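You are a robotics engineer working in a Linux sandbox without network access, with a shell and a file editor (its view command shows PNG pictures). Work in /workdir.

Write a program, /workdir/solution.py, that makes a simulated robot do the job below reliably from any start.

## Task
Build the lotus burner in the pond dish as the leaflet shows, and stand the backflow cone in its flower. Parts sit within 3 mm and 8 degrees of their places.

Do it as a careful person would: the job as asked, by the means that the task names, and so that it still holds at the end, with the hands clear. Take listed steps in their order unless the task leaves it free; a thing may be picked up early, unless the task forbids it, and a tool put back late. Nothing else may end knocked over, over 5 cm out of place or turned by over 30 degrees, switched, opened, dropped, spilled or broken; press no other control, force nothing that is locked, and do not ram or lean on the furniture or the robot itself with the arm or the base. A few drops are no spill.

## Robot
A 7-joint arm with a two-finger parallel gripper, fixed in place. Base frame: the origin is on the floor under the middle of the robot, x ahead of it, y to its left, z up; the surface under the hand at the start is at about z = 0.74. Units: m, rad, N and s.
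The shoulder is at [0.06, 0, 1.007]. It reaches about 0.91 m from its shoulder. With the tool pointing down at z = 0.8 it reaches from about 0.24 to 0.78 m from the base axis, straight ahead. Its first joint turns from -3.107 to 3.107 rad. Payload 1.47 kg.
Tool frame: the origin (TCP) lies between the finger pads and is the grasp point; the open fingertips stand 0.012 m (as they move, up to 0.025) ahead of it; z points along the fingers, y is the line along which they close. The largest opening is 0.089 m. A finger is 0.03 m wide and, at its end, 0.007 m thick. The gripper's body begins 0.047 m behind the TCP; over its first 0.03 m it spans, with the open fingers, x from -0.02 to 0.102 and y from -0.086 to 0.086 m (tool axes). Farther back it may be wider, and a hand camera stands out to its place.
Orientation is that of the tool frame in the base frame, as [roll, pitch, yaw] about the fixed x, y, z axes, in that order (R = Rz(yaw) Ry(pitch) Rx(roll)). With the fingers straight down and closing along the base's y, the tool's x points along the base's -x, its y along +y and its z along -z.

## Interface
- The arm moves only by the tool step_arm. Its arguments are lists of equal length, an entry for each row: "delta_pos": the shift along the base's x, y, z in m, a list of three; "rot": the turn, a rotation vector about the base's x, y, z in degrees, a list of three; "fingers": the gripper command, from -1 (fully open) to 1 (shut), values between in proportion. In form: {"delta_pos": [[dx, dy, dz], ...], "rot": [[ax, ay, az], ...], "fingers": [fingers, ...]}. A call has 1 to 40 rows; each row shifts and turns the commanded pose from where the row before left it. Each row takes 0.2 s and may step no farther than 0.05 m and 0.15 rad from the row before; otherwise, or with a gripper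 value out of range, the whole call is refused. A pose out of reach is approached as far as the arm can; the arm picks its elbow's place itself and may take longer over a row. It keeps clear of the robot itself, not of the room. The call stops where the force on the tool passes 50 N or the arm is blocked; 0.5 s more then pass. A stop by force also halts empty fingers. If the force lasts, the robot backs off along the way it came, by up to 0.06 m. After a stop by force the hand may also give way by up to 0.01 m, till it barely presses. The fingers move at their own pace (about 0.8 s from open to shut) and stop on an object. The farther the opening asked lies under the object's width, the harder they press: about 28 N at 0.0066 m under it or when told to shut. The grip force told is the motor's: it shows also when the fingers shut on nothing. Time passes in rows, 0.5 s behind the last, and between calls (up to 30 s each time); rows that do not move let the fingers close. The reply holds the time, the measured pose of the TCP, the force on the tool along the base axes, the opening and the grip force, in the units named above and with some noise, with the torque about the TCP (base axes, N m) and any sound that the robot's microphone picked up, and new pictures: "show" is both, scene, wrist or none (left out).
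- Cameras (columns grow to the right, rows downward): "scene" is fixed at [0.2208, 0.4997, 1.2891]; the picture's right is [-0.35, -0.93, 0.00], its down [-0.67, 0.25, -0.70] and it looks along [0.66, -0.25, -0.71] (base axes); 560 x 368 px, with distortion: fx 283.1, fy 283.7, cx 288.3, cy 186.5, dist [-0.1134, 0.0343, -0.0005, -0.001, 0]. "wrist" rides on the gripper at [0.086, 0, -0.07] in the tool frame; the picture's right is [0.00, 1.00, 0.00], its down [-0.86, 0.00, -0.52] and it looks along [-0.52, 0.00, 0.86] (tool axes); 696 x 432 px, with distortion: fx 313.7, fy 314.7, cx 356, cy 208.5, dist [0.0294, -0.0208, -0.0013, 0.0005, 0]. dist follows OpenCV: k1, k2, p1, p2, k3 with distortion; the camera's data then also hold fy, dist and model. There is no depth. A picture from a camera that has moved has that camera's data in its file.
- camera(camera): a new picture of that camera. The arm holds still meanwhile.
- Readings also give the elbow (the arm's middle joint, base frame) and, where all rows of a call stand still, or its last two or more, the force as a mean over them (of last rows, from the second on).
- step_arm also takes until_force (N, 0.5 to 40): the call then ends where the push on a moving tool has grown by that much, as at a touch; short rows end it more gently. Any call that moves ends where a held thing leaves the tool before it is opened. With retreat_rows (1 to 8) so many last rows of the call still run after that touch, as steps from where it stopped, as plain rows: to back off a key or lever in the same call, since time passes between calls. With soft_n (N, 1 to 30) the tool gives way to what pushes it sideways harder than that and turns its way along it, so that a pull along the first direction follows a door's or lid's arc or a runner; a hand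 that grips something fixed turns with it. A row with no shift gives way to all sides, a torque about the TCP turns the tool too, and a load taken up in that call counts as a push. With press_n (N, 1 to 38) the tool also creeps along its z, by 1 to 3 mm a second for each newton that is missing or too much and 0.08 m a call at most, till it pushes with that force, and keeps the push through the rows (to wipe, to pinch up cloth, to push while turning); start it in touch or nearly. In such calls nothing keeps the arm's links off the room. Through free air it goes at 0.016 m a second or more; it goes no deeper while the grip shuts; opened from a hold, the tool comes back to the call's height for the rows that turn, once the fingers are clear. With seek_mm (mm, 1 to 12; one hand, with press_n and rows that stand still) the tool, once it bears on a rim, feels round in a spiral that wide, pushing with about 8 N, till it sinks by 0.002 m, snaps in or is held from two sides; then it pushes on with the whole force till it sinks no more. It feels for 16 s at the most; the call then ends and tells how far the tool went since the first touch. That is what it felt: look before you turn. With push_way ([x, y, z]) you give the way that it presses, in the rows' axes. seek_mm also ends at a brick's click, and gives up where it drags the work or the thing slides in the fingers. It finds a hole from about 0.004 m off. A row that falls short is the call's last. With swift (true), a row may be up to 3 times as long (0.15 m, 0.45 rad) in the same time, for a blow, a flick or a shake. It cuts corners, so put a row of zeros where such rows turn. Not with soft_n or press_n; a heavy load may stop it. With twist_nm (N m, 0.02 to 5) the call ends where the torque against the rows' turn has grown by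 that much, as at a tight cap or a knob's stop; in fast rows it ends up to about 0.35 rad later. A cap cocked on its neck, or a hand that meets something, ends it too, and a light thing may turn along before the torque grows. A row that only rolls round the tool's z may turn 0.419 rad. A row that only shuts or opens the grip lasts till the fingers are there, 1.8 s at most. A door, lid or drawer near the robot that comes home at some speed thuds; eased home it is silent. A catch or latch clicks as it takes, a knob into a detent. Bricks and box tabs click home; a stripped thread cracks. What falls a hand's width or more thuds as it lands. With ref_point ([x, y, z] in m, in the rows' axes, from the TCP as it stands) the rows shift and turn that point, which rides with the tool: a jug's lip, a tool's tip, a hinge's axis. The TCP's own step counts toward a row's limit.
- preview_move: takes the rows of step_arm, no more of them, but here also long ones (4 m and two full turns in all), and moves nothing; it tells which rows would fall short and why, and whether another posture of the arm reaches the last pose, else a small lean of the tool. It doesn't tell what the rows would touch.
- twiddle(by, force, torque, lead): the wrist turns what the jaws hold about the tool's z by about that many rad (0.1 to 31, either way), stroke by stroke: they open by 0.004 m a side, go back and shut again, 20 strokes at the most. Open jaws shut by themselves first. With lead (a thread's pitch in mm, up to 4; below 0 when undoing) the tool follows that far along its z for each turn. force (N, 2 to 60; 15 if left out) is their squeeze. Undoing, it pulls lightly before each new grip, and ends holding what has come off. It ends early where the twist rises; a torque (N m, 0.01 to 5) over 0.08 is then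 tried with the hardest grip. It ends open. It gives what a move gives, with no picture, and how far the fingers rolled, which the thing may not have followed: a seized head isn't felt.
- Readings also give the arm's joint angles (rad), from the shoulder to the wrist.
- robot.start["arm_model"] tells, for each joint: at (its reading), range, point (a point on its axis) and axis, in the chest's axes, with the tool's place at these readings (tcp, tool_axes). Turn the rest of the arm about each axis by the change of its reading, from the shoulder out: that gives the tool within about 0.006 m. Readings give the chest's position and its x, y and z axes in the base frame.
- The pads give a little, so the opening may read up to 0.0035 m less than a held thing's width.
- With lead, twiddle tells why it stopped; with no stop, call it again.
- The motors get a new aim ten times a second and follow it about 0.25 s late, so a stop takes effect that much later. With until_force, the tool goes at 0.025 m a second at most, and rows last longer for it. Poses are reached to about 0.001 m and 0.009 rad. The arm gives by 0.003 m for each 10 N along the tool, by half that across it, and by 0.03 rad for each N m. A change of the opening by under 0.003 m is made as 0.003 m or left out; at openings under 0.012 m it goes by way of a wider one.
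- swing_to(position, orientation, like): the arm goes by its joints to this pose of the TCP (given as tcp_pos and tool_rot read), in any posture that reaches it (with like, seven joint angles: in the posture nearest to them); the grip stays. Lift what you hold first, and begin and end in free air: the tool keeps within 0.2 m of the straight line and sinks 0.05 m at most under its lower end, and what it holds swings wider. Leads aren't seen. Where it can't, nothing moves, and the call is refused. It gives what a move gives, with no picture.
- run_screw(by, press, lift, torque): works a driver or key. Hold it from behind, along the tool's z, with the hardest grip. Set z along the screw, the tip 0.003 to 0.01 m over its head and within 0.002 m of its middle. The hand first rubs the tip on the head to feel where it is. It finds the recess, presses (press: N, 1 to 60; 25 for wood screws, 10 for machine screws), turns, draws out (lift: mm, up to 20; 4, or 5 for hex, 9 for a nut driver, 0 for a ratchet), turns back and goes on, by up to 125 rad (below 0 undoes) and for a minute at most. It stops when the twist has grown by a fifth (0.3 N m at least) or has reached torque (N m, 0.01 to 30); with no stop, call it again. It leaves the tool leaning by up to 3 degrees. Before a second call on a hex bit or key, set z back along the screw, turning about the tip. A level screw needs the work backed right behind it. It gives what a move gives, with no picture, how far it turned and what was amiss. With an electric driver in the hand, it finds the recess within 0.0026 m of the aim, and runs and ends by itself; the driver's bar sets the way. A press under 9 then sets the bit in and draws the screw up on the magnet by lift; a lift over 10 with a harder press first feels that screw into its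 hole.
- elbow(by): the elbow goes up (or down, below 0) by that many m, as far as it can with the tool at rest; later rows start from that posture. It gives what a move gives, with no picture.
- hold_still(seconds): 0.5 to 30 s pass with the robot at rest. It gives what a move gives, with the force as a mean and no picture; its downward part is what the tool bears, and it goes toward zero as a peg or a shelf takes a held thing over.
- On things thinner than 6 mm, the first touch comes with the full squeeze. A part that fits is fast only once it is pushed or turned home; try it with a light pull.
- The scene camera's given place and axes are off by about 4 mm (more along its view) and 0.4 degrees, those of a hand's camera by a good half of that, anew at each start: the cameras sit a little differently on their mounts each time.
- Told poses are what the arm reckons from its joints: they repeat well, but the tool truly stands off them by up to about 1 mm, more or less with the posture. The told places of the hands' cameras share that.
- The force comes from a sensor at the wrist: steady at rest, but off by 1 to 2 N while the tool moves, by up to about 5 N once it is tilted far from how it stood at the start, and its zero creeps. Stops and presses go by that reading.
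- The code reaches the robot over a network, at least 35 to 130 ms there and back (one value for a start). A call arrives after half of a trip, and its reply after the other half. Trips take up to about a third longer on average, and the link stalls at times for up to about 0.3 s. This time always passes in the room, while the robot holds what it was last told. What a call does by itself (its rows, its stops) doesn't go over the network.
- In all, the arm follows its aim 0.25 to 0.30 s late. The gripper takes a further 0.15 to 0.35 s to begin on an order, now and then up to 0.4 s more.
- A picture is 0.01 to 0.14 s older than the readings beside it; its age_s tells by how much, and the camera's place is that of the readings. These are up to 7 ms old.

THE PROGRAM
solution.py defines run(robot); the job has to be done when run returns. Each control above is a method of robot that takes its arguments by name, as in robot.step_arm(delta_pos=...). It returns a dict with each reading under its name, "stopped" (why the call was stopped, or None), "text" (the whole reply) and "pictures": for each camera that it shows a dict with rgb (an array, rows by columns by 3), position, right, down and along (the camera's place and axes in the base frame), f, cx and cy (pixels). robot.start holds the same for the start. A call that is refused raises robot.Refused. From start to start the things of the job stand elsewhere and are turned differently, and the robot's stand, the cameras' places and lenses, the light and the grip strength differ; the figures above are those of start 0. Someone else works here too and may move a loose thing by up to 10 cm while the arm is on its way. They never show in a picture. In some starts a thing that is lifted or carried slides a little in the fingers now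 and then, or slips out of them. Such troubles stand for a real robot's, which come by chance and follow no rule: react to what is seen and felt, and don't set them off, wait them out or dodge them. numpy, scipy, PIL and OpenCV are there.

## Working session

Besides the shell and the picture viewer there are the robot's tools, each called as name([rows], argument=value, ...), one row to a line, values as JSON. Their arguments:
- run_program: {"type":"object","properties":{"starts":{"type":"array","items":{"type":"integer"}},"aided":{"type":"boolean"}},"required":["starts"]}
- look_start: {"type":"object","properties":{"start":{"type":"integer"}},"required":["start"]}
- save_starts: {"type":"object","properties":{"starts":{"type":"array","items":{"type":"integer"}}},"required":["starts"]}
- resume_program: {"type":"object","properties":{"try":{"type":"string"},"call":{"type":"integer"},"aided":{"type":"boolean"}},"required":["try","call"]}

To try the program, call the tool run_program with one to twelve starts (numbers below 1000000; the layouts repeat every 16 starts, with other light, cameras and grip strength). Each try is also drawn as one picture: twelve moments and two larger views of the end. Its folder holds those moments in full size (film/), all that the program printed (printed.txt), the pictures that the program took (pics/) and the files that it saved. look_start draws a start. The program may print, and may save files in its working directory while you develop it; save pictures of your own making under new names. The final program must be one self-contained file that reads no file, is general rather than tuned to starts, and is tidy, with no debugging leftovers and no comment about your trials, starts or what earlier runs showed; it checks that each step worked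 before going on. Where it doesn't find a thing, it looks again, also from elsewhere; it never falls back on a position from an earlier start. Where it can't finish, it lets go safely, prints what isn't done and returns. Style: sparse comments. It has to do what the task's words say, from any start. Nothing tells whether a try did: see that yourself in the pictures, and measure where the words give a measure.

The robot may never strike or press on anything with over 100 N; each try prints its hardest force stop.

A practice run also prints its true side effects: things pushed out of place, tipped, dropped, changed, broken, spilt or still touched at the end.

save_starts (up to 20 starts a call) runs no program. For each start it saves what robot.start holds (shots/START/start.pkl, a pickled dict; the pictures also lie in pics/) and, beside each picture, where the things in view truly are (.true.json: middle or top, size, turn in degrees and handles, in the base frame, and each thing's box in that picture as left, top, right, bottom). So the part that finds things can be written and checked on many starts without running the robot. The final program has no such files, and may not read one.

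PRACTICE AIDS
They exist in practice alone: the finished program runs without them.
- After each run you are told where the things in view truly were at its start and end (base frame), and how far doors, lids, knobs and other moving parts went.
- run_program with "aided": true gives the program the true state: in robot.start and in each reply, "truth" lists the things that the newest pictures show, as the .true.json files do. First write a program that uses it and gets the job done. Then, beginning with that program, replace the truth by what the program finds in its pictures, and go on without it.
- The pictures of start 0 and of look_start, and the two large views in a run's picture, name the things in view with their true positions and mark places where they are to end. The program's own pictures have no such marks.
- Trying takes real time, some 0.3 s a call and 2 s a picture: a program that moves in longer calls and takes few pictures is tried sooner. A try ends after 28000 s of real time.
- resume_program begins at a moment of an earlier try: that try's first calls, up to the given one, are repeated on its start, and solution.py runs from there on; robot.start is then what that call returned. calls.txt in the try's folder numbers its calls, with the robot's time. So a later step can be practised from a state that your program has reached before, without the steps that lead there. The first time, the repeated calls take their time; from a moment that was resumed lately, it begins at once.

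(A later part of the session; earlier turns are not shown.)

```bash
cd /workdir && cat src/c_things.py src/d_find.py
```

```text
# The things of the job. Their measures are in mm, from the middle of the foot.

SOCKETS = np.array([[30, -36, 0], [43, 7, 0], [13, 40, 0], [-30, 29, 0], [-52, -16, 0]]) * MM
SOCKET_TOP = 34 * MM
DISH_FLOOR = 16 * MM
DISH_RADIUS = 98 * MM
PIN = 14 * MM
RACK_HOLES = np.outer(np.arange(-2, 3), [45, 0, 0]) * MM
RACK_TOP = 20 * MM


def lathe(profile, n=32):
    return np.vstack([ring(r, z, n) for r, z in profile]) * MM


def balls_of(points, radius):
    return np.c_[points, np.full(len(points), radius)] * MM


def lattice(xs, ys, zs, spacing):
    return box(*[np.linspace(low, high, 1 + int(np.ceil((high - low) / spacing))) for low, high in (xs, ys, zs)])


@dataclass
class Thing:
    """Pieces to recognise it by, and balls (x, y, z, radius) to keep clear of."""
    pieces: list
    balls: np.ndarray


class Part(Thing):
    """A turned part. Pad spots are where its grip point may lie on the pads: across, and back from the tip."""

    def __init__(self, pieces, profile, colour, grip_height, grip_width, pad_spots, lobes=0, sinks=PIN):
        self.profile = np.array(profile, float) * MM
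        self.radius, self.height = self.profile.max(0)
        self.colour, self.lobes, self.sinks = colour, lobes, sinks
        self.grip_height, self.grip_width, self.pad_spots = grip_height * MM, grip_width * MM, np.array(pad_spots) * MM
        radii, heights = np.array(profile, float).T
        balls = []
        for z in np.linspace(0, heights[-1], int(heights[-1] / 4)):
            r = np.interp(z, heights, radii)
            balls.append(balls_of(ring(r - 1, z - 1, int(r)), 1) if r > 8 else balls_of([[0, 0, np.clip(z, r, heights[-1] - r)]], r))
        super().__init__(pieces, np.vstack(balls))


def stem(length):
    low, high = [(3.4, 0), (4, 1.5), (4, 14)], [(4, length - 14), (4, length - 1.5), (3.4, length)]
    shaft = [(6, 14), (6, length - 14)]
    pieces = [Piece("bamboo", lathe(profile)) for profile in (low, shaft, high)]
    pieces += [Piece("node", lathe([(6.1, z)]), "node", 2) for z in np.arange(29.4, length - 14, 30)]
    return Part(pieces, low + shaft + high, "bamboo", length - 22, 12, [(0, 10), (6, 8), (-6, 10), (7, 4)])


def leaf(radius, colour, edge):
    rim = ring(radius + 0.75 * np.sin(7 * np.arange(56) * 2 * np.pi / 56), 28.3, 56) * MM
    pieces = [Piece(edge, lathe([(8.6, 0), (8.6, 17)])), Piece(edge, np.vstack([lathe([(radius - 2.7, 20)], 56), rim]))]
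    profile = [(9, 0), (9, 17), (radius - 2.5, 19), (radius + 1, 29)]
    return Part(pieces, profile, colour, 27, 2 * radius + 1.2, [(0, 10)], lobes=7)


def flower():
    outer = np.array([(16, -7, 23.8), (16, 7, 23.8), (17.5, 0, 23.8), (20.8, -6.8, 30.7), (20.8, 6.8, 30.7), (22.7, 0, 37.2)])
    inner = np.array([(13, -6, 24), (13, 6, 24), (17.4, -4.9, 33.1), (17.4, 4.9, 33.1), (19.6, 0, 37.1)])
    pieces = [Piece("stalk", lathe([(8.8, 0), (8.8, 17)])), Piece("pink", lathe([(12, 18), (17.6, 22.7), (17, 30)]), weight=0.6),
              Piece("gold", lathe([(11.6, 28)]), "inlay"), Piece("dot", lathe([(1.8, 22.2)]), "inlay", 2)]
    pieces += [Piece("pink", (inner if k % 2 else outer) @ turn(UP * (0.06 + k * np.pi / 8)).T * MM, weight=0.6) for k in range(16)]
    return Part(pieces, [(9, 0), (9, 17), (18, 22), (21.5, 31), (21.5, 36.5)], "pink", 31, 41.8, [(0, 10)], lobes=8)


def bud():
    pin, stalk = [(3.5, 0), (4, 1.5), (4, 14)], [(5.3, 14), (5.3, 49)]
    head = [(4.8, 49), (9.9, 54), (11.7, 62), (9.1, 71), (0.9, 81)]
    pieces = [Piece("stalk", lathe(pin)), Piece("stalk", lathe(stalk)), Piece("pink", lathe(head))]
    return Part(pieces, pin + stalk + head, "pink", 63, 21.3, [(0, 12), (0, 7)])


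def cone():
    profile = [(7.1, 0), (7.4, 16), (4.9, 28), (1.3, 34)]
    return Part([Piece("black", lathe(profile))], profile, "black", 19, 13.5, [(3, 2), (8, 2), (-3, 2), (-8, 2)], sinks=6 * MM)


def dish():
    pieces = [Piece("glaze", lathe([(97.6, 26.7), (90.5, 11.3)], 96), weight=0.3),
              Piece("fish", ((ring(1, 0) * [14, 6.4, 0]) @ turn(UP * -0.38).T + [-24.4, -54.2, 16.8]) * MM, weight=0.4)]
    balls = [balls_of(ring(94, 24, 90), 4)] + [balls_of(ring(r, 10, int(r * 0.7)), 6) for r in range(5, 90, 10)]
    for socket in SOCKETS:
        pieces += [Piece("brass", lathe([(8.8, 16), (8.8, 34)]) + socket), Piece("black", lathe([(4.2, 32.5)]) + socket, "inlay")]
        balls.append(balls_of(ring(7, 32, 8) + socket / MM, 2))
    return Thing(pieces, np.vstack(balls))


def rack():
    pieces = [Piece("rack", box((-115, 115), (-30, 30), (0, 20)) * MM, weight=0.5)]
    pieces += [Piece("black", lathe([(4.3, 20)]) + hole, "inlay") for hole in RACK_HOLES]
    return Thing(pieces, balls_of(lattice((-112, 112), (-27, 27), (17, 17), 8), 3))


def leaflet():
    back = turn([-np.pi / 6, 0, 0])
    sheet = lattice((-210, 210), (8, 8), (0, 300), 18) @ back.T
    prop = np.vstack([lattice((x, x), (0, 170), (0, 250), 20) for x in (-205, 205)])
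    prop = prop[prop[:, 1] > prop[:, 2] * 0.58]
    return Thing([Piece("paper", box((-210, 210), (0,), (3, 300)) @ back.T * MM)], balls_of(np.vstack([sheet, prop]), 14))


def open_fingers():
    rim = [(15.2, 9.2), (12, 10.6), (-11, 10.6), (-13.8, 8.9), (-13.8, -24), (15.2, -24)]
    shapes = [(np.array([(x, y, z) for y in (44.35, 46.4) for x, z in rim]), 1), (box((0, 14.2), (46.4, 52.9), (-24, 11.8)), 1),
              (box((0, 8.4), (46.4, 58.2), (-24, -0.2)), 1), (box((-25, 22), (41, 75), (-50, -20)), 0)]
    return [Piece("hand", points * [MM, side * MM, MM], weight=weight) for side in (1, -1) for points, weight in shapes]


PARTS = {"short stem": stem(58), "medium stem": stem(88), "long stem": stem(118), "extra long stem": stem(148),
         "large leaf": leaf(28, "dark green", "dark rim"), "medium leaf": leaf(24, "green", "green rim"),
         "small leaf": leaf(20, "yellow", "yellow rim"), "flower": flower(), "bud": bud(), "cone": cone()}
THINGS = {"leaflet": leaflet(), "dish": dish(), "rack": rack(), **PARTS}
STEMS = [name for name in PARTS if "stem" in name]

# The leaflet's steps in their order: each part, and the socket or the part that takes it.
STEPS = {"short stem": 0, "large leaf": "short stem", "medium stem": 1, "medium leaf": "medium stem",
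         "long stem": 2, "small leaf": "long stem", "extra long stem": 3, "flower": "extra long stem",
         "bud": 4, "cone": "flower"}


def seat_on(host, pose):
    """The place of a part on a socket of the dish, or on another part, with that host at this pose."""
    if host in PARTS:
        return Pose(pose.at(22 * MM if host == "flower" else PARTS[host].height - PIN), pose.rot)
    return Pose(pose.place(SOCKETS[host] + UP * (SOCKET_TOP - PIN)), pose.rot)


def place_of(name, dish_pose):
    host = STEPS[name]
    return seat_on(host, place_of(host, dish_pose) if host in PARTS else dish_pose)


def fingertip(opening):
    """How far the fingertips stand ahead of the TCP."""
    return np.sqrt(0.055 ** 2 - (opening / 2 - 0.009) ** 2) - 0.0297


def hand_boxes(opening):
    """Half of the hand, that with y over 0, as boxes in the tool frame: each axis from low to high."""
    w, tip = opening / 2 / MM, fingertip(opening) / MM
    return np.array([
        [(-16, 16), (w, w + 8), (tip - 40, tip)], [(-10, 10), (w, w + 14), (tip - 40, tip - 12)],
        [(-16, 16), (w, w + 30), (tip - 52, tip - 40)], [(-14, 14), (w, w + 50), (tip - 90, tip - 52)],
        [(-26, 26), (-53, 53), (-85, -46)], [(-38, 38), (-55, 55), (-190, -85)], [(-50, 50), (-50, 50), (-300, -190)],
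        [(-59, -30), (-18, 18), (-127, -85)], [(72, 113), (-18, 18), (-103, -66)], [(30, 80), (-8, 8), (-135, -85)]]) * MM


def finger_pieces(opening):
    return [Piece("hand", box(*spans) * [1, side, 1]) for spans in hand_boxes(opening)[:4] for side in (1, -1)]


# Finding things

CELL = 2 * MM
GRID = np.stack(np.meshgrid(np.arange(0.22, 1.05, CELL), np.arange(-0.62, 0.82, CELL)), -1)
LEVEL = np.eye(3)[:2]


def plan_view(views, colour, z, ignore=()):
    """The likeness to a colour on a level, seen from above and averaged over the views that show each spot."""
    points = np.dstack([GRID, np.full(GRID.shape[:2], z)])
    total, count = np.zeros((2, *GRID.shape[:2]), np.float32)
    for view in views:
        px = view.project(points)
        shown = view.inside(px) & (sample(view.free_range(ignore), px) > view.range_to(points))
        total += shown * sample(view.likeness(colour), px)
        count += shown
    return total / np.maximum(count, 1)


def disc_mean(image, radius):
    n = int(radius / CELL)
    kernel = (np.hypot(*np.mgrid[-n:n + 1, -n:n + 1]) <= radius / CELL).astype(np.float32)
    return cv2.filter2D(image, -1, kernel / kernel.sum(), borderType=cv2.BORDER_CONSTANT)


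def peaks_of(score, least, apart, count=3):
    score = score.copy()
    for _ in range(count):
        at = np.unravel_index(score.argmax(), score.shape)
        if score[at] < least:
            return
        yield GRID[at]
        score[norm(GRID - GRID[at]) < apart] = 0


def best_of(fits):
    return max(fits, key=lambda found: found.support * min(1, found.seen / 30), default=None)


def calibrate(views, tools):
    """The error of the camera's mount, from where the open fingers appear."""
    camera = tools[0].inverse() @ views[0].camera
    for view in views:
        view.camera = camera
    found = fit(views, open_fingers(), Pose(np.zeros(3)), freedoms(np.eye(3) * 0.002, np.eye(3) * 0.003), camera.pos, floor=-1)
    return camera.inverse() @ found.pose.inverse() @ camera if found.good(0.35, 100) else None


def fit_flat(views, name, guess, shift, twist, tries=600):
    return fit(views, THINGS[name].pieces, guess, freedoms(LEVEL * shift, [UP * twist]), ignore=[name], tries=tries)


def find_leaflet(views):
    paper, wood = (plan_view(views, colour, TABLE + 0.003, ["leaflet"]) for colour in ("paper", "wood"))
    across, ahead = np.meshgrid(*[np.arange(-120, 121) * CELL] * 2)
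    best = (0.0, None)
    for yaw in np.radians(np.arange(-150, -29, 4)):
        x, y = across * np.cos(yaw) + ahead * np.sin(yaw), ahead * np.cos(yaw) - across * np.sin(yaw)
        behind, before = (((np.abs(x) < 0.21) & (side * y > 0) & (side * y < 0.02)).astype(np.float32) for side in (1, -1))
        beyond = ((np.abs(x) > 0.21) & (np.abs(x) < 0.235) & (np.abs(y) < 0.02)).astype(np.float32)
        score = (np.minimum(cv2.filter2D(paper, -1, behind), cv2.filter2D(1 - paper, -1, before))
                 + cv2.filter2D(wood - paper, -1, beyond) * 0.5) / behind.sum()
        if score.max() > best[0]:
            best = score.max(), standing(GRID.reshape(-1, 2)[score.argmax()], yaw)
    if best[0] > 0.2:
        return fit_flat(views, "leaflet", best[1], 0.008, 0.04)


def find_dish(views):
    glaze = plan_view(views, "glaze", TABLE + 0.022, ["dish"])
    fits = []
    for xy in peaks_of(disc_mean(glaze, DISH_RADIUS), 0.15, 0.12, 2):
        rim = fit(views, THINGS["dish"].pieces[:1], standing(xy), freedoms(LEVEL * 0.012), ignore=["dish"]).pose
        yaws = np.radians(np.arange(0, 360, 3))
        marks = [("brass", SOCKETS + UP * SOCKET_TOP, 6 * MM), ("fish", np.array([[-24, -54, 17]]) * MM, 4 * MM)]
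        score = np.zeros(len(yaws))
        for view, (colour, centres, radius) in product(views, marks):
            points = (centres[:, None] + ring(radius, 0, 8)).reshape(-1, 3) @ turn(np.outer(yaws, UP)).transpose(0, 2, 1) + rim.pos
            px = view.project(points)
            shown = view.inside(px) & (sample(view.free_range(["dish"]), px) > view.range_to(points))
            score += (shown * sample(view.likeness(colour), px)).sum(1) * (2 if colour == "fish" else 1)
        fits.append(fit_flat(views, "dish", standing(rim.pos, yaws[score.argmax()]), 0.003, 0.05))
    return best_of(fits)


def find_rack(views):
    wood = plan_view(views, "rack", TABLE + RACK_TOP - 0.004, ["rack", *STEMS])
    fits = []
    for xy in peaks_of(disc_mean(wood, 0.03), 0.4, 0.15, 2):
        spots = GRID[(disc_mean(wood, 0.008) > 0.5) & (norm(GRID - xy) < 0.24)].astype(np.float32)
        for _ in range(2):
            centre = spots.mean(0)
            way = np.linalg.eigh(np.cov((spots - centre).T))[1][:, 1]
            spots = spots[np.abs((spots - centre) @ [-way[1], way[0]]) < 0.045]
        for end, side in zip(np.percentile(spots @ way, [0.5, 99.5]), (1, -1)):
            middle = centre + way * (end + side * 0.113 - centre @ way)
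            fits.append(fit_flat(views, "rack", standing(middle, np.arctan2(way[1], way[0])), 0.005, 0.05))
    return best_of(fits)


def fit_planted(views, name, seat, tries=300, play=0.7 * MM):
    """A stem or the bud with its pin in a hole, where it may lean a little."""
    free = freedoms(np.eye(3) * play, LEVEL * 0.025)
    return fit(views, PARTS[name].pieces, seat, free, seat.at(PIN), [name], seat.pos[2] + PIN + 0.5 * MM, tries)


def rack_seats(rack_pose):
    return [standing(hole, z=TABLE + RACK_TOP - PIN) for hole in rack_pose.place(RACK_HOLES)]


def find_stems(views, rack_pose, names):
    """Which stem stands in which hole: the choice that explains the most of the outlines."""
    fits = [[fit_planted(views, name, seat, 0) for seat in rack_seats(rack_pose)] for name in names]
    gains = np.array([[(found.support - 0.25) * found.seen for found in row] for row in fits])
    holes = max(permutations(range(len(RACK_HOLES)), len(names)), key=lambda holes: gains[range(len(names)), holes].sum())
    return {name: row[hole] for name, row, hole in zip(names, fits, holes)}


def fit_standing(views, name, guess, shift=2 * MM, tries=300):
    part = PARTS[name]
    free = freedoms([*LEVEL * shift, UP * 0.3 * MM], [UP * 2.0 / part.lobes] if part.lobes else [])
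    return fit(views, part.pieces, guess, free, ignore=[name], tries=tries)


def find_standing(views, name):
    part = PARTS[name]
    likeness = plan_view(views, part.colour, TABLE + part.grip_height - 0.003, [name])
    score = disc_mean(likeness, part.radius) - 0.6 * disc_mean(likeness, part.radius * 2)
    fits = [fit_standing(views, name, standing(xy), 4 * MM) for xy in peaks_of(score, 0.12, 0.03, 4)]
    return best_of(fits)


def fit_held(view, name, tool, held):
    """Where a part lies in the hand; between the pads it can slide and tip, but hardly go sideways."""
    part, (x, y, z) = PARTS[name], tool.rot.T
    guess = tool @ held
    turns = [y * 0.09, np.cross(y, guess.axis) * (0.015 if name in STEMS else 0.06)] + [guess.axis * 0.15] * bool(part.lobes)
    free = freedoms([x * 2.5 * MM, z * 2.5 * MM, y * 0.7 * MM], turns)
    steady = free * np.r_[0.1, 0.1, 0.6, [0.1] * len(turns)][:, None]
    kept, slid = (fit([view], part.pieces, guess, ways, guess.at(part.grip_height), [name, "hand"], tries=tries)
                  for ways, tries in ((steady, 0), (free, 900)))
    return kept, slid
```

```bash
cd /workdir && cat old_geom.py aided.py dev.py e_close.py e_find.py
```

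```text
"""Build the lotus burner in the pond dish and stand the backflow cone in its flower."""
from dataclasses import dataclass, field

import cv2
import numpy as np
from scipy.spatial.transform import Rotation

UP = np.array([0.0, 0.0, 1.0])
FLIP = np.diag([1.0, -1.0, -1.0])
TABLE = 0.74
SHOULDER = np.array([0.06, 0.0, 1.007])
FULL_OPEN = 0.089

SOCKETS = np.array([[29.0, -35.0], [42.3, 7.2], [12.6, 39.8], [-29.8, 28.8], [-51.7, -15.6]]) / 1000
SOCKET_TOP = 0.034
DISH_RADIUS = 0.098
PIN = 0.014
RACK_HALF = np.array([0.115, 0.030])
RACK_TOP = 0.020
RACK_HOLES = np.arange(-2, 3) * 0.045
CONE_SEAT = 0.022


@dataclass
class Kind:
    """A turned part: convex pieces as (radius, height) rings in mm, and how it is gripped."""
    pieces: list
    grip_height: float
    grip_width: float
    pad_spots: list

    def __post_init__(self):
        self.pieces = [np.array(p, float) / 1000 for p in self.pieces]
        self.height = max(p[:, 1].max() for p in self.pieces)
        self.radius = max(p[:, 0].max() for p in self.pieces)


def stem(length):
    pieces = [[(4, 0), (4, 14)], [(6, 14), (6, length - 14)], [(4, length - 14), (4, length)]]
    return Kind(pieces, (length - 22) / 1000, 0.012, [(0, 0.010), (0.006, 0.008), (-0.006, 0.010), (0.007, 0.004)])


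def leaf(radius):
    pieces = [[(9, 0), (9, 17)], [(radius - 4, 17), (radius, 27.5), (radius - 1, 29)]]
    return Kind(pieces, 0.027, (2 * radius - 0.5) / 1000, [(0, 0.010)])


KINDS = {
    "short stem": stem(58),
    "large leaf": leaf(28),
    "medium stem": stem(88),
    "medium leaf": leaf(24),
    "long stem": stem(118),
    "small leaf": leaf(20),
    "extra long stem": stem(148),
    "flower": Kind([[(8.8, 0), (8.8, 17)], [(12, 17), (18.5, 24), (21.5, 33), (19, 36)]], 0.031, 0.042, [(0, 0.010)]),
    "bud": Kind([[(4, 0), (4, 14)], [(5, 14), (5, 52)], [(6, 52), (11, 62), (9, 72), (1, 81)]], 0.063, 0.021, [(0, 0.012)]),
    "cone": Kind([[(7.5, 0), (7.5, 17), (5.5, 26), (1, 34)]], 0.019, 0.015, [(0, 0.004), (-0.006, 0.004), (-0.009, 0.002)]),
}

# The leaflet's steps: each part, and the socket or the part that takes it.
STEPS = [("short stem", 0), ("large leaf", "short stem"), ("medium stem", 1), ("medium leaf", "medium stem"),
         ("long stem", 2), ("small leaf", "long stem"), ("extra long stem", 3), ("flower", "extra long stem"),
         ("bud", 4), ("cone", "flower")]


def unit(v):
    return v / np.linalg.norm(v, axis=-1, keepdims=True)


def wrap(a):
    return (a + np.pi) % (2 * np.pi) - np.pi


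def turn(vector):
    return Rotation.from_rotvec(vector).as_matrix()


def turn_between(a, b):
    return Rotation.from_matrix(b @ a.T).as_rotvec()


def angle_between(a, b):
    return np.arccos(np.clip(a @ b, -1, 1))


def frame_of(axis):
    """The smallest turn that takes the vertical to this axis."""
    side = np.cross(UP, axis)
    if np.linalg.norm(side) < 1e-9:
        return np.eye(3) if axis[2] > 0 else FLIP
    return turn(unit(side) * angle_between(UP, axis))


def azimuth(p):
    return np.arctan2(p[..., 1] - SHOULDER[1], p[..., 0] - SHOULDER[0])


def hand_frame(yaw, lean):
    """Fingers down, the camera on the side of yaw, the fingertips leaning that way."""
    return turn(UP * yaw) @ turn([0, -lean, 0]) @ FLIP


def ring(radius, z, n):
    a = np.arange(n) * 2 * np.pi / n
    return np.c_[radius * np.cos(a), radius * np.sin(a), np.full(n, z)]


@dataclass
class Pose:
    """Where a turned part is: the middle of its foot and the way its axis points."""
    foot: np.ndarray
    axis: np.ndarray = field(default_factory=UP.copy)

    def at(self, height):
        return self.foot + self.axis * height

    def tilt(self):
        return angle_between(self.axis, UP)

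    def out_of(self, pos, rot):
        return Pose(pos + rot @ self.foot, rot @ self.axis)

    def into(self, pos, rot):
        return Pose(rot.T @ (self.foot - pos), rot.T @ self.axis)


@dataclass
class Flat:
    """Where the dish, the rack or the leaflet stands on the table."""
    centre: np.ndarray
    yaw: float

    def place(self, points):
        return np.asarray(points, float) @ turn(UP * self.yaw).T + self.centre


def fingertip(opening):
    """How far the fingertips stand ahead of the TCP."""
    return np.sqrt(0.055 ** 2 - (opening / 2 - 0.009) ** 2) - 0.0297


def hand_boxes(opening):
    """The hand as boxes in the tool frame: their middles and half sizes."""
    w, tip = opening / 2, fingertip(opening)
    spans = [(-0.026, 0.026, -0.053, 0.053, -0.085, -0.046), (-0.038, 0.038, -0.055, 0.055, -0.19, -0.085),
             (-0.059, -0.03, -0.018, 0.018, -0.127, -0.085), (0.072, 0.113, -0.018, 0.018, -0.103, -0.066),
             (0.03, 0.08, -0.008, 0.008, -0.135, -0.085), (-0.05, 0.05, -0.05, 0.05, -0.30, -0.19)]
    for y0, y1, z0, z1, x in [(w, w + 0.007, tip - 0.012, tip, 0.016), (w, w + 0.013, tip - 0.040, tip - 0.012, 0.016),
                              (w, w + 0.030, tip - 0.052, tip - 0.040, 0.016), (w, w + 0.050, tip - 0.09, tip - 0.052, 0.014)]:
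        spans += [(-x, x, y0, y1, z0, z1), (-x, x, -y1, -y0, z0, z1)]
    spans = np.array(spans).reshape(-1, 3, 2)
    return spans.mean(2), np.diff(spans, axis=2)[..., 0] / 2


def part_balls(kind, pose):
    """Balls (x, y, z, radius) that fill out a part's surface."""
    balls = []
    for piece in kind.pieces:
        for z in np.linspace(piece[0, 1], piece[-1, 1], 2 + int(np.ptp(piece[:, 1]) / 0.007)):
            r = np.interp(z, piece[:, 1], piece[:, 0])
            if r > 0.008:
                points = ring(r - 0.001, z, int(r / 0.0013))
                balls.append(np.c_[points, np.full(len(points), 0.001)])
            else:
                balls.append([[0, 0, np.clip(z, r / 2, kind.height - r / 2), r]])
    balls = np.vstack(balls)
    balls[:, :3] = balls[:, :3] @ frame_of(pose.axis).T + pose.foot
    return balls


def grid_balls(origin, u, v, spacing, radius):
    s, t = np.meshgrid(*[np.linspace(0, 1, 2 + int(np.linalg.norm(e) / spacing)) for e in (u, v)])
    points = origin + s.reshape(-1, 1) * u + t.reshape(-1, 1) * v
    return np.c_[points, np.full(len(points), radius)]


def clearance(pos, rot, opening, balls):
    """The gap between the hand and the balls or the table, for a batch of tool poses."""
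    middles, halves = hand_boxes(opening)
    heights = pos[:, None, 2] + rot[:, 2] @ middles.T - np.abs(rot[:, 2]) @ halves.T
    gap = heights.min(1) - TABLE
    for i in range(len(pos)):
        local = (balls[:, :3] - pos[i]) @ rot[i]
        near = (np.abs(local - [0.02, 0, -0.13]) < [0.14, 0.14, 0.21]).all(1)
        if near.any():
            over = np.abs(local[near, None] - middles) - halves
            apart = np.linalg.norm(np.maximum(over, 0), axis=2) + np.minimum(over.max(2), 0)
            gap[i] = min(gap[i], (apart.min(1) - balls[near, 3]).min())
    return gap


class Kinematics:
    def __init__(self, start):
        model, chest = start["arm_model"], np.array(start["chest axes"]).T
        origin = np.array(start["chest position"])
        self.zero = np.array(model["at"])
        self.limits = np.array(model["range"])
        self.points = np.array(model["point"]) @ chest.T + origin
        self.axes = unit(np.array(model["axis"]) @ chest.T)
        self.tcp = chest @ model["tcp"] + origin
        self.tool = chest @ np.array(model["tool_axes"]).T

    def forward(self, q):
        rot, shift = np.tile(np.eye(3), (len(q), 1, 1)), np.zeros((len(q), 3))
        points, axes = [], []
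        for i in range(7):
            points.append(rot @ self.points[i] + shift)
            axes.append(rot @ self.axes[i])
            rot = rot @ turn(np.outer(q[:, i] - self.zero[i], self.axes[i]))
            shift = points[-1] - rot @ self.points[i]
        return rot @ self.tcp + shift, rot @ self.tool, np.stack(points, 1), np.stack(axes, 1)

    def solve(self, pos, rot):
        """Elbow-up joint angles for a batch of tool poses, and how far each falls short."""
        q = np.tile([0, 0.4, 0, 1.6, 0, 1.0, 0], (len(pos), 1))
        q[:, 0] = azimuth(pos)
        q[:, 6] = np.clip(wrap(q[:, 0] - pose_angles(rot)[:, 0]), -2.9, 2.9)
        free = [0, 1, 3, 4, 5, 6]
        for _ in range(30):
            at, facing, points, axes = self.forward(q)
            twist = Rotation.from_matrix(rot @ facing.transpose(0, 2, 1)).as_rotvec()
            error = np.c_[pos - at, 0.3 * twist]
            jac = np.concatenate([np.cross(axes, at[:, None] - points), 0.3 * axes], 2)[:, free]
            step = np.linalg.solve(jac @ jac.transpose(0, 2, 1) + 1e-4 * np.eye(6), jac @ error[..., None])[..., 0]
            q[:, free] += step * np.minimum(1, 0.4 / (np.abs(step).max(1, keepdims=True) + 1e-9))
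            q = np.clip(q, self.limits[:, 0], self.limits[:, 1])
        return q, np.linalg.norm(error, axis=1)

    def strain(self, pos, rot):
        """0 for an easy pose, more near the arm's limits, infinite out of reach."""
        q, short = self.solve(pos, rot)
        cost = (np.maximum(0, np.abs(q[:, 6]) - 2.0) * 2 + np.maximum(0, 0.4 - np.abs(q[:, 5])) * 4
                + np.maximum(0, 1.0 - q[:, 3]) * 3 + np.maximum(0, q[:, 3] - 2.8) * 4 + (q[:, 5] < 0) * 0.5)
        cost[(short > 0.001) | (np.abs(q[:, 6]) > 2.75) | (q[:, 3] < 0.6) | (q[:, 3] > 3.05) | (q[:, 5] < -1.55)] = np.inf
        return cost


def pose_angles(rot):
    """Tool frames as a yaw and, after it, a tilt about a level axis: (yaw, tilt x, tilt y)."""
    rot = (rot @ FLIP).reshape(-1, 3, 3)
    quat = Rotation.from_matrix(rot).as_quat()
    yaw = wrap(2 * np.arctan2(quat[:, 2], quat[:, 3]))
    tilt = Rotation.from_matrix(turn(np.outer(-yaw, UP)) @ rot).as_rotvec()
    return np.c_[yaw, tilt[:, :2]]


def blend(pos0, rot0, pos1, rot1, shares):
    """Poses along a straight move; the wrist turns the way that keeps it off its end stop."""
    a, b = pose_angles(rot0)[0], pose_angles(rot1)[0]
    a[0], b[0] = wrap(a[0] - azimuth(pos0)), wrap(b[0] - azimuth(pos1))
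    pos = pos0 + np.outer(shares, pos1 - pos0)
    angles = a + np.outer(shares, b - a)
    yaws = turn(np.outer(angles[:, 0] + azimuth(pos), UP))
    return pos, yaws @ turn(np.c_[angles[:, 1:], np.zeros(len(pos))]) @ FLIP

import pickle,builtins
_F=open('trace.txt','w')
def print(*a):
    builtins.print(*a,file=_F,flush=True)
    if a[0] in('MOVED','LOST','SLID','MISSED','LYING'): builtins.print(*a)
NAMES={'large lotus leaf':'large leaf','medium lotus leaf':'medium leaf','small lotus leaf':'small leaf','lotus flower':'flower','lotus bud':'bud','backflow cone':'cone'}
class A:
    def __init__(s,robot):
        s.r=robot; s.kin=Kinematics(robot.start); s.take(robot.start); s.sync(); s.f=-1; s.parts={}; s.rack=s.dish=s.leaflet=None; s.log=[]; s.T={}; s.held=None
        s.upd(robot.start)
    def take(s,r):
        s.last=r; s.at=np.array(r['tcp_pos']); s.facing=Rotation.from_euler('xyz',r['tool_rot']).as_matrix()
    def sync(s): s.pos,s.rot=s.at.copy(),s.facing.copy()
    def upd(s,r):
        for t in r.get('truth',[]):
            n=NAMES.get(t['name'],t['name']); c=np.array(t['centre']); y=np.radians(t['yaw'])
            if n in s.T and n!=s.held and np.linalg.norm(c-s.T[n]['centre'])>0.002: print('MOVED',n,s.T[n]['centre'],s.T[n]['yaw'],'->',c,t['yaw'],t['tilt'],'t',s.last['time_s'])
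            s.T[n]=t
            if n in KINDS: s.parts[n]=Pose(np.r_[c[:2],t['foot_top_z'][0]])
            elif n=='pond dish': s.dish=Flat(np.r_[c[:2],TABLE],y)
            elif n=='stem rack': s.rack=Flat(np.r_[c[:2],TABLE],y)
            elif n=='leaflet': s.leaflet=Flat(c,y)
    def pic(s,tag):
        r=s.r.camera(camera='wrist'); s.upd(r); p=dict(r['pictures']['wrist']); p['png']=cv2.imencode('.png',p.pop('rgb')[:,:,::-1])[1]
        s.log.append(dict(tag=tag,pic=p,truth=r['truth'],pos=s.at,rot=s.facing,opening=s.last['opening'],held=s.held))
        if s.held:
            t=s.T[s.held]; print('  inhand',tag,np.round(1000*(np.array(t['centre'])-s.at)@s.facing,1),'dz',round(1000*(t['centre'][2]-s.at[2]),1),'tilt',t['tilt'],'open',s.last['opening'],'t',s.last['time_s'])
    def rows(s,poses,hold=1,**kw):
        dp=[];dr=[]; p,R=s.pos,s.rot
        for q,Q in poses: dp.append((q-p).tolist()); dr.append(np.degrees(turn_between(R,Q)).tolist()); p,R=q,Q
        dp+=[[0,0,0]]*hold; dr+=[[0,0,0]]*hold
        for i in range(0,len(dp),40):
            r=s.r.step_arm(delta_pos=dp[i:i+40],rot=dr[i:i+40],fingers=[s.f]*len(dp[i:i+40]),**kw); s.take(r)
            extra=[l for l in r['text'].split('\n') if not l.startswith(('time_s','tcp_pos','tool_rot','wrist_','opening','finger_f','joint','elbow','chest','mean force','truth'))]
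            if extra: print('   text',[e[:110] for e in extra],'t',r['time_s'],'at',r['tcp_pos'],'open',r['opening'],'F',r['wrist_force'])
            if r['stopped'] or 'out of reach' in r['text']: s.sync(); return False
        s.pos,s.rot=p,R
        return True
    def seg(s,p0,R0,p1,R1,step=0.035):
        P,Q=blend(p0,R0,p1,R1,np.linspace(0,1,11))
        ang=sum(np.linalg.norm(turn_between(Q[i],Q[i+1])) for i in range(10))
        n=int(max(1,np.ceil(np.linalg.norm(p1-p0)/step),np.ceil(ang/0.12)))
        return list(zip(*blend(p0,R0,p1,R1,np.arange(1,n+1)/n)))
    def move(s,p,R=None,step=0.035,**kw): return s.rows(s.seg(s.pos,s.rot,p,s.rot if R is None else R,step),**kw)
    def settle(s,p):
        for i in range(3):
            e=p-s.at
            if np.abs(e).max()<0.0004: break
            s.rows([(s.pos+e,s.rot)],hold=2)
    def grip(s,w):
        s.f=1 if w is None else float(np.clip(1-2*w/FULL_OPEN,-1,1)); s.rows([],hold=1)
    def balls(s,skip=None):
        b=[part_balls(KINDS[n],p) for n,p in s.parts.items() if n!=skip]
        d=s.dish; b.append(np.c_[d.place(ring(DISH_RADIUS-0.004,0.024,70)),np.full(70,0.004)])
        for k in SOCKETS: b.append(np.c_[d.place(ring(0.007,SOCKET_TOP-0.002,8)+np.r_[k,0]),np.full(8,0.002)])
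        if s.rack: 
            c=s.rack.place([[-.113,-.028,.018],[.113,-.028,.018],[-.113,.028,.018]]); b.append(grid_balls(c[0],c[1]-c[0],c[2]-c[0],0.012,0.002))
        if s.leaflet:
            c=s.leaflet.place([[-.21,-.075,-.13],[.21,-.075,-.13],[-.21,.075,.13]]); b.append(grid_balls(c[0],c[1]-c[0],c[2]-c[0],0.02,0.008))
        return np.vstack(b)
    def travel(s,p,R,w):
        B=s.balls(s.held); H=max(p[2],s.pos[2])
        for k in range(15):
            a,b=np.r_[s.pos[:2],H],np.r_[p[:2],H]; P,Q=map(np.array,zip(*s.seg(a,s.rot,b,R,0.015)))
            g=clearance(P,Q,w,B)
            if s.held:
                hb=part_balls(KINDS[s.held],s.inhand)
                for i in range(len(P)):
                    W=hb[:,:3]@Q[i].T+P[i]; g[i]=min(g[i],(np.linalg.norm(W[:,None]-B[:,:3],axis=2)-hb[:,3:]-B[:,3]).min())
            if g.min()>0.012: break
            H+=0.02
        return s.rows((s.seg(s.pos,s.rot,a,s.rot) if H>s.pos[2]+1e-4 else [])+s.seg(a,s.rot,b,R)+(s.seg(b,R,p,R) if H>p[2]+1e-4 else []),hold=2)
    def plan(s,name,src,dst):
        k=KINDS[name]; B=s.balls(name); best=None; yaws=np.radians(np.arange(-140,141,20)); C=[]
        for lean in np.radians([0,12,24,36,48]):
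            for gx,d in k.pad_spots:
                g=np.array([gx,0,fingertip(k.grip_width)-d]); C.append((lean,g))
        res=[]
        for pose,opn in [(src,0.014),(dst,0.006)]:
            R=np.array([hand_frame(y+azimuth(pose.foot),l) for l,g in C for y in yaws]); G=np.repeat([g for l,g in C],len(yaws),0)
            P=pose.at(k.grip_height)-np.einsum('nij,nj->ni',R,G)
            st=np.maximum(s.kin.strain(P,R),s.kin.strain(P+UP*0.06,R)); gap=np.full(len(P),-1.); ok=np.isfinite(st)
            gap[ok]=np.min([clearance(P[ok]+UP*h,R[ok],k.grip_width+opn,B) for h in [0,0.04]],0)
            cost=st+40*np.maximum(0,0.006-gap)/0.006+4*np.maximum(0,0.015-gap)/0.015+np.tile(np.abs(yaws),len(C))*0.3
            cost=cost.reshape(len(C),-1); j=cost.argmin(1); i=np.arange(len(C))*len(yaws)+j
            res.append((cost.min(1),P[i],R[i],gap[i],yaws[j]))
        tot=res[0][0]+res[1][0]+np.array([l*3+abs(g[0])*100+(fingertip(k.grip_width)-g[2]<0.005)*1 for l,g in C]); i=tot.argmin()
        print('PLAN',name,'lean',round(np.degrees(C[i][0])),'g',np.round(C[i][1]*1000),'yaws',np.degrees([res[0][4][i],res[1][4][i]]).round(),'gaps',np.round([res[0][3][i]*1000,res[1][3][i]*1000],1),'cost',round(tot[i],1))
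        return res[0][1][i],res[0][2][i],res[1][2][i]
    def target(s,name,on):
        if isinstance(on,int): return Pose(s.dish.place(np.r_[SOCKETS[on],SOCKET_TOP-PIN]))
        return Pose(s.parts[on].at(CONE_SEAT if name=='cone' else KINDS[on].height-PIN))
    def job(s,name,on):
        k=KINDS[name]; w=k.grip_width
        for tries in range(4):
            src=s.parts[name]; p,R,R1=s.plan(name,src,s.target(name,on))
            s.f=1-2*min(w+0.03,0.089)/FULL_OPEN
            s.travel(p+UP*0.07,R,w+0.03); s.pic('pre '+name)
            if np.linalg.norm(s.parts[name].foot-src.foot)<0.003: break
        if s.T[name]['tilt']>20: print('LYING',name,s.T[name]); return False
        s.f=1-2*(w+0.014)/FULL_OPEN
        s.move(p+UP*0.03,hold=3); s.move(p,until_force=4,step=0.01); s.settle(p); s.pic('open '+name)
        if np.linalg.norm(s.parts[name].foot-src.foot)>0.003: s.move(s.pos+UP*0.08); s.survey(); return s.job(name,on)
        s.grip(None)
        s.held=name; s.inhand=src.into(s.at,s.facing); s.pic('grip '+name)
        if s.last['opening']<w-0.006: print('MISSED',name); s.held=None; return s.job(name,on)
        s.move(s.pos+UP*0.02,step=0.007,hold=0)
        def aim(up):
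            return s.target(name,on).foot+UP*up-R1@s.inhand.foot
        s.travel(aim(0.045),R1,w); s.pic('hover '+name)
        if s.last['opening']<w-0.006:
            s.held=None; print('LOST',name); s.grip(0.089); s.move(np.r_[s.pos[:2],1.0]); s.pic('lost '+name); s.survey(); print('   now',s.T[name])
            return s.job(name,on) if s.T[name]['tilt']<20 else False
        t=s.T[name]; d=np.array(t['centre'])-s.inhand.out_of(s.at,s.facing).at(k.height/2)
        if np.linalg.norm(d)>0.002: print('SLID',name,np.round(d*1000,1),t['tilt']); s.inhand.foot=s.inhand.foot+d@s.facing
        s.move(aim(0.02),hold=2); s.settle(aim(0.02))
        goal=aim(0); s.move(s.pos-UP*0.026,step=0.002,until_force=4)
        print('  depth',np.round(1000*(s.at-goal),1),s.last['wrist_force'])
        s.pic('in '+name) if s.at[2]-goal[2]>0.003 else 0
        s.held=None; s.grip(w+0.006); s.move(s.pos+UP*0.06,step=0.015,hold=2); s.pic('post '+name)
        t=s.T[name]; print('  result',name,np.round(1000*(s.parts[name].foot-s.target(name,on).foot),1),t['tilt'])
        return True
    def survey(s):
        s.f=-1
        if s.pos[2]<1.0: s.move(np.r_[s.pos[:2]*min(1,0.65/np.linalg.norm(s.pos[:2])),1.03])
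        for x,y,yaw in [(0.52,0.38,0.3),(0.55,0.05,0),(0.52,-0.25,-0.3)]:
            s.move(np.array([x,y,1.06]),hand_frame(yaw,0.65),hold=2); s.pic('survey')
def run(robot):
    s=A(robot)
    s.r.step_arm(delta_pos=[[0,0,(1.08-s.pos[2])/3]]*3,rot=[[0,0,0]]*3,fingers=[-1]*3)
    p=np.array([0.45,np.clip(s.pos[1],-0.2,0.2),1.08]); R=hand_frame(azimuth(p),0); q=s.kin.solve(p[None],R[None])[0][0]
    s.take(robot.swing_to(position=p.tolist(),orientation=Rotation.from_matrix(R).as_euler('xyz').tolist(),like=q.tolist())); s.sync(); print('posture',s.last['joint angles'])
    try:
        s.survey()
        for name,on in STEPS:
            if not s.job(name,on): break
            if abs(s.last['joint angles'][2])>0.8:
                s.move(s.pos+UP*0.05); q=s.kin.solve(s.pos[None],s.rot[None])[0][0]; print('repost',s.last['joint angles'])
                s.take(robot.swing_to(position=s.pos.tolist(),orientation=Rotation.from_matrix(s.rot).as_euler('xyz').tolist(),like=q.tolist())); s.sync(); print('  ->',s.last['joint angles'])
        s.move(s.pos+UP*0.03); print('end posture',s.last['joint angles'])
    finally:
        pickle.dump(s.log,open('log.pkl','wb'))
import sys,glob,pickle,numpy as np,cv2,importlib.util
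from lib import sheet,log
import lib
def load(files=('a_geom','b_see','c_things','d_find','e_arm','f_plan','g_job')):
    import types,os
    m=types.ModuleType('sol'); sys.modules['sol']=m
    for f in files:
        p=f'/workdir/src/{f}.py'
        if os.path.exists(p): exec(compile(open(p).read(),p,'exec'),m.__dict__)
    return m
RUNS=['009_start0']+sorted(p.split('/')[-2] for p in glob.glob('/workdir/runs/01[01]_*/log.pkl'))
NAMES={'large lotus leaf':'large leaf','medium lotus leaf':'medium leaf','small lotus leaf':'small leaf','lotus flower':'flower','lotus bud':'bud','backflow cone':'cone','pond dish':'dish','stem rack':'rack'}
def truth(e): return {NAMES.get(t['name'],t['name']):t for t in e['truth']}
from e_find import *
def covered(e,m,skip=()):
    v=view(e,m)
    for n,t in truth(e).items():
        if n!='leaflet' and t['tilt']<15: v.cover(n,THINGS[n].pieces,tpose(t))
    return v
def draw(v,e,name,f,R=None,floor=0,ign=()):
    th=THINGS[name]; h=getattr(th,'height',.02); c=f.pose.at(h/2); R=R or max(h*.6,getattr(th,'radius',.11)*1.4); uv=v.project(c); r=R*314/((c-v.camera.pos)@v.camera.axis); k=150/r
    im=cv2.warpAffine(e['pic']['rgb'],np.array([[k,0,150-k*uv[0]],[0,k,150-k*uv[1]]]),(300,300),flags=cv2.INTER_CUBIC); im=np.clip((im/255.)**0.8*1.15*255,0,255).astype(np.uint8)
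    for l in outlines(v,th.pieces,f.pose,v.free_range([name,*ign]),floor):
        for q in v.project(f.pose.place(l.points)): cv2.circle(im,tuple(((q-uv)*k+150).round().astype(int)),1,(0,0,255),-1)
    return im
if __name__=='__main__':
  rng=np.random.default_rng(1); res=[]
  for run in RUNS[int(sys.argv[1])::int(sys.argv[2])]:
    L=log(run); m=mountof(L); held={}; sv={}
    for e in L[3:]:
        if ' ' not in e['tag']: continue
        tag,n=e['tag'].split(' ',1); T=truth(e); tool=Pose(e['pos'],e['rot'])
        if n not in T or T[n]['tilt']>15: continue
        v=covered(e,m); t=tpose(T[n]); P=PARTS[n]; tc=np.array(T[n]['centre']); H=T[n]['size'][2]
        def rec(kind,n,f,tc,H,tilt,ign=(),floor=0):
            res.append(dict(kind=kind,n=n,run=run,tag=e['tag'],err=(f.pose.at(H/2)-tc)*1000,errt=(f.pose.at(H/2)-tc)@tool.rot*1000,tilt=np.degrees(f.pose.tilt),tt=tilt,s=f.support,seen=f.seen,doubt=f.doubt(f.pose.pos)*1000,im=cv2.imencode('.jpg',draw(v,e,n,f,ign=ign,floor=floor))[1]))
        if tag in('pre','open'):
            g=standing(t.pos+rng.normal(size=3)*(.002 if tag=='pre' else .001),rng.uniform(0,6) if tag=='pre' else np.radians(T[n]['yaw']),t.pos[2])
            f=fit_planted([v],n,g,play=.0015) if n in STEMS else fit_standing([v],n,g); rec(tag,n,f,tc,H,T[n]['tilt'],floor=.76*(n in STEMS))
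        if tag=='grip': held[n]=tool.inverse()@t
        if tag=='hover' and n in held:
            g=held[n]; g=g.turned(turn(rng.normal(size=3)*[.03*(n not in STEMS),.06,0]),g.at(P.grip_height)).shifted(rng.normal(size=3)*[.002,0,.002])
            if angle_between(held[n].axis,-UP)>.55: continue
            k,f=fit_held(v,n,tool,g); rec(tag,n,f,tc,H,T[n]['tilt'],['hand']); res[-1]['gain']=f.support-k.support; res[-1]['moved']=norm(g.pos-held[n].pos)*1000
            k,f=fit_held(v,n,tool,held[n]); rec('kept',n,k,tc,H,T[n]['tilt'],['hand']); res[-1]['gain']=f.support-k.support; res[-1]['moved']=norm(k.pose.pos-f.pose.pos)*1000
        if tag=='hover' and 'dish' in T:
            d=tpose(T['dish']); f=fit_flat([v],'dish',standing(d.pos+rng.normal(size=3)*.001,np.radians(T['dish']['yaw']+rng.normal())),.002,.02,300); rec('dish','dish',f,np.array(T['dish']['centre']),.034,0); res[-1]['tilt']=np.degrees(turn_between(d.rot,f.pose.rot)[2])
        if tag=='post' and (n in STEMS or n=='bud') and 'dish' in T:
            f=fit_planted([v],n,place_of(n,tpose(T['dish']))); rec(tag,n,f,tc,H,T[n]['tilt'],floor=.774)
  pickle.dump(res,open(f'tmp/res{sys.argv[1]}.pkl','wb'))
from dev import *
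import time
S=load(); from sol import *
def tpose(t): return standing(t['centre'],np.radians(t['yaw']),t['foot_top_z'][0])
def mountof(L): return calibrate([View(e['pic']) for e in L[:3]],[Pose(e['pos'],e['rot']) for e in L[:3]])
def view(e,m):
    v=View(e['pic'],m); v.cover('hand',finger_pieces(e['opening']),Pose(e['pos'],e['rot'])); return v
if __name__=='__main__':
  for run in RUNS[int(sys.argv[1])::int(sys.argv[2])]:
    L=log(run); m=mountof(L); V=[view(e,m) for e in L[:3]]; T={}; t0=time.time(); out=[]
    for e in L[3::-1]: T.update(truth(e))
    def note(n,f):
        if f is None: out.append(n+':None'); return
        if n not in T: out.append(n+':?'); return
        t=tpose(T[n]); 
        if n=='leaflet': t=Pose(t.place([0,-.0965,0]),t.rot)
        d=norm((f.pose.pos-t.pos)[:2])*1000; a=np.degrees(turn_between(t.rot,f.pose.rot)[2]); a=(a+90)%180-90 if n=='rack' else a
        out.append(f"{n[:3]+n[-1]} {d:.1f}"+(f"/{a:.0f}" if n not in PARTS else '')+f" {f.support:.2f}"[:1]+f"{f.support:.2f}"[1:]+('!!!' if d>(15 if n=='leaflet' else 3) else ''))
        if n=='leaflet': out.append(str(((f.pose.pos-t.pos)@t.rot*1000).round()[:2]))
        for v in V: v.cover(n,THINGS[n].pieces,f.pose)
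    note('leaflet',find_leaflet(V)); note('dish',find_dish(V)); f=find_rack(V); note('rack',f)
    for n,g in find_stems(V,f.pose,STEMS).items(): note(n,g)
    for n in PARTS:
        if n not in STEMS: note(n,find_standing(V,n))
    print(run[4:],'|'.join(out),round(time.time()-t0),flush=True)
```

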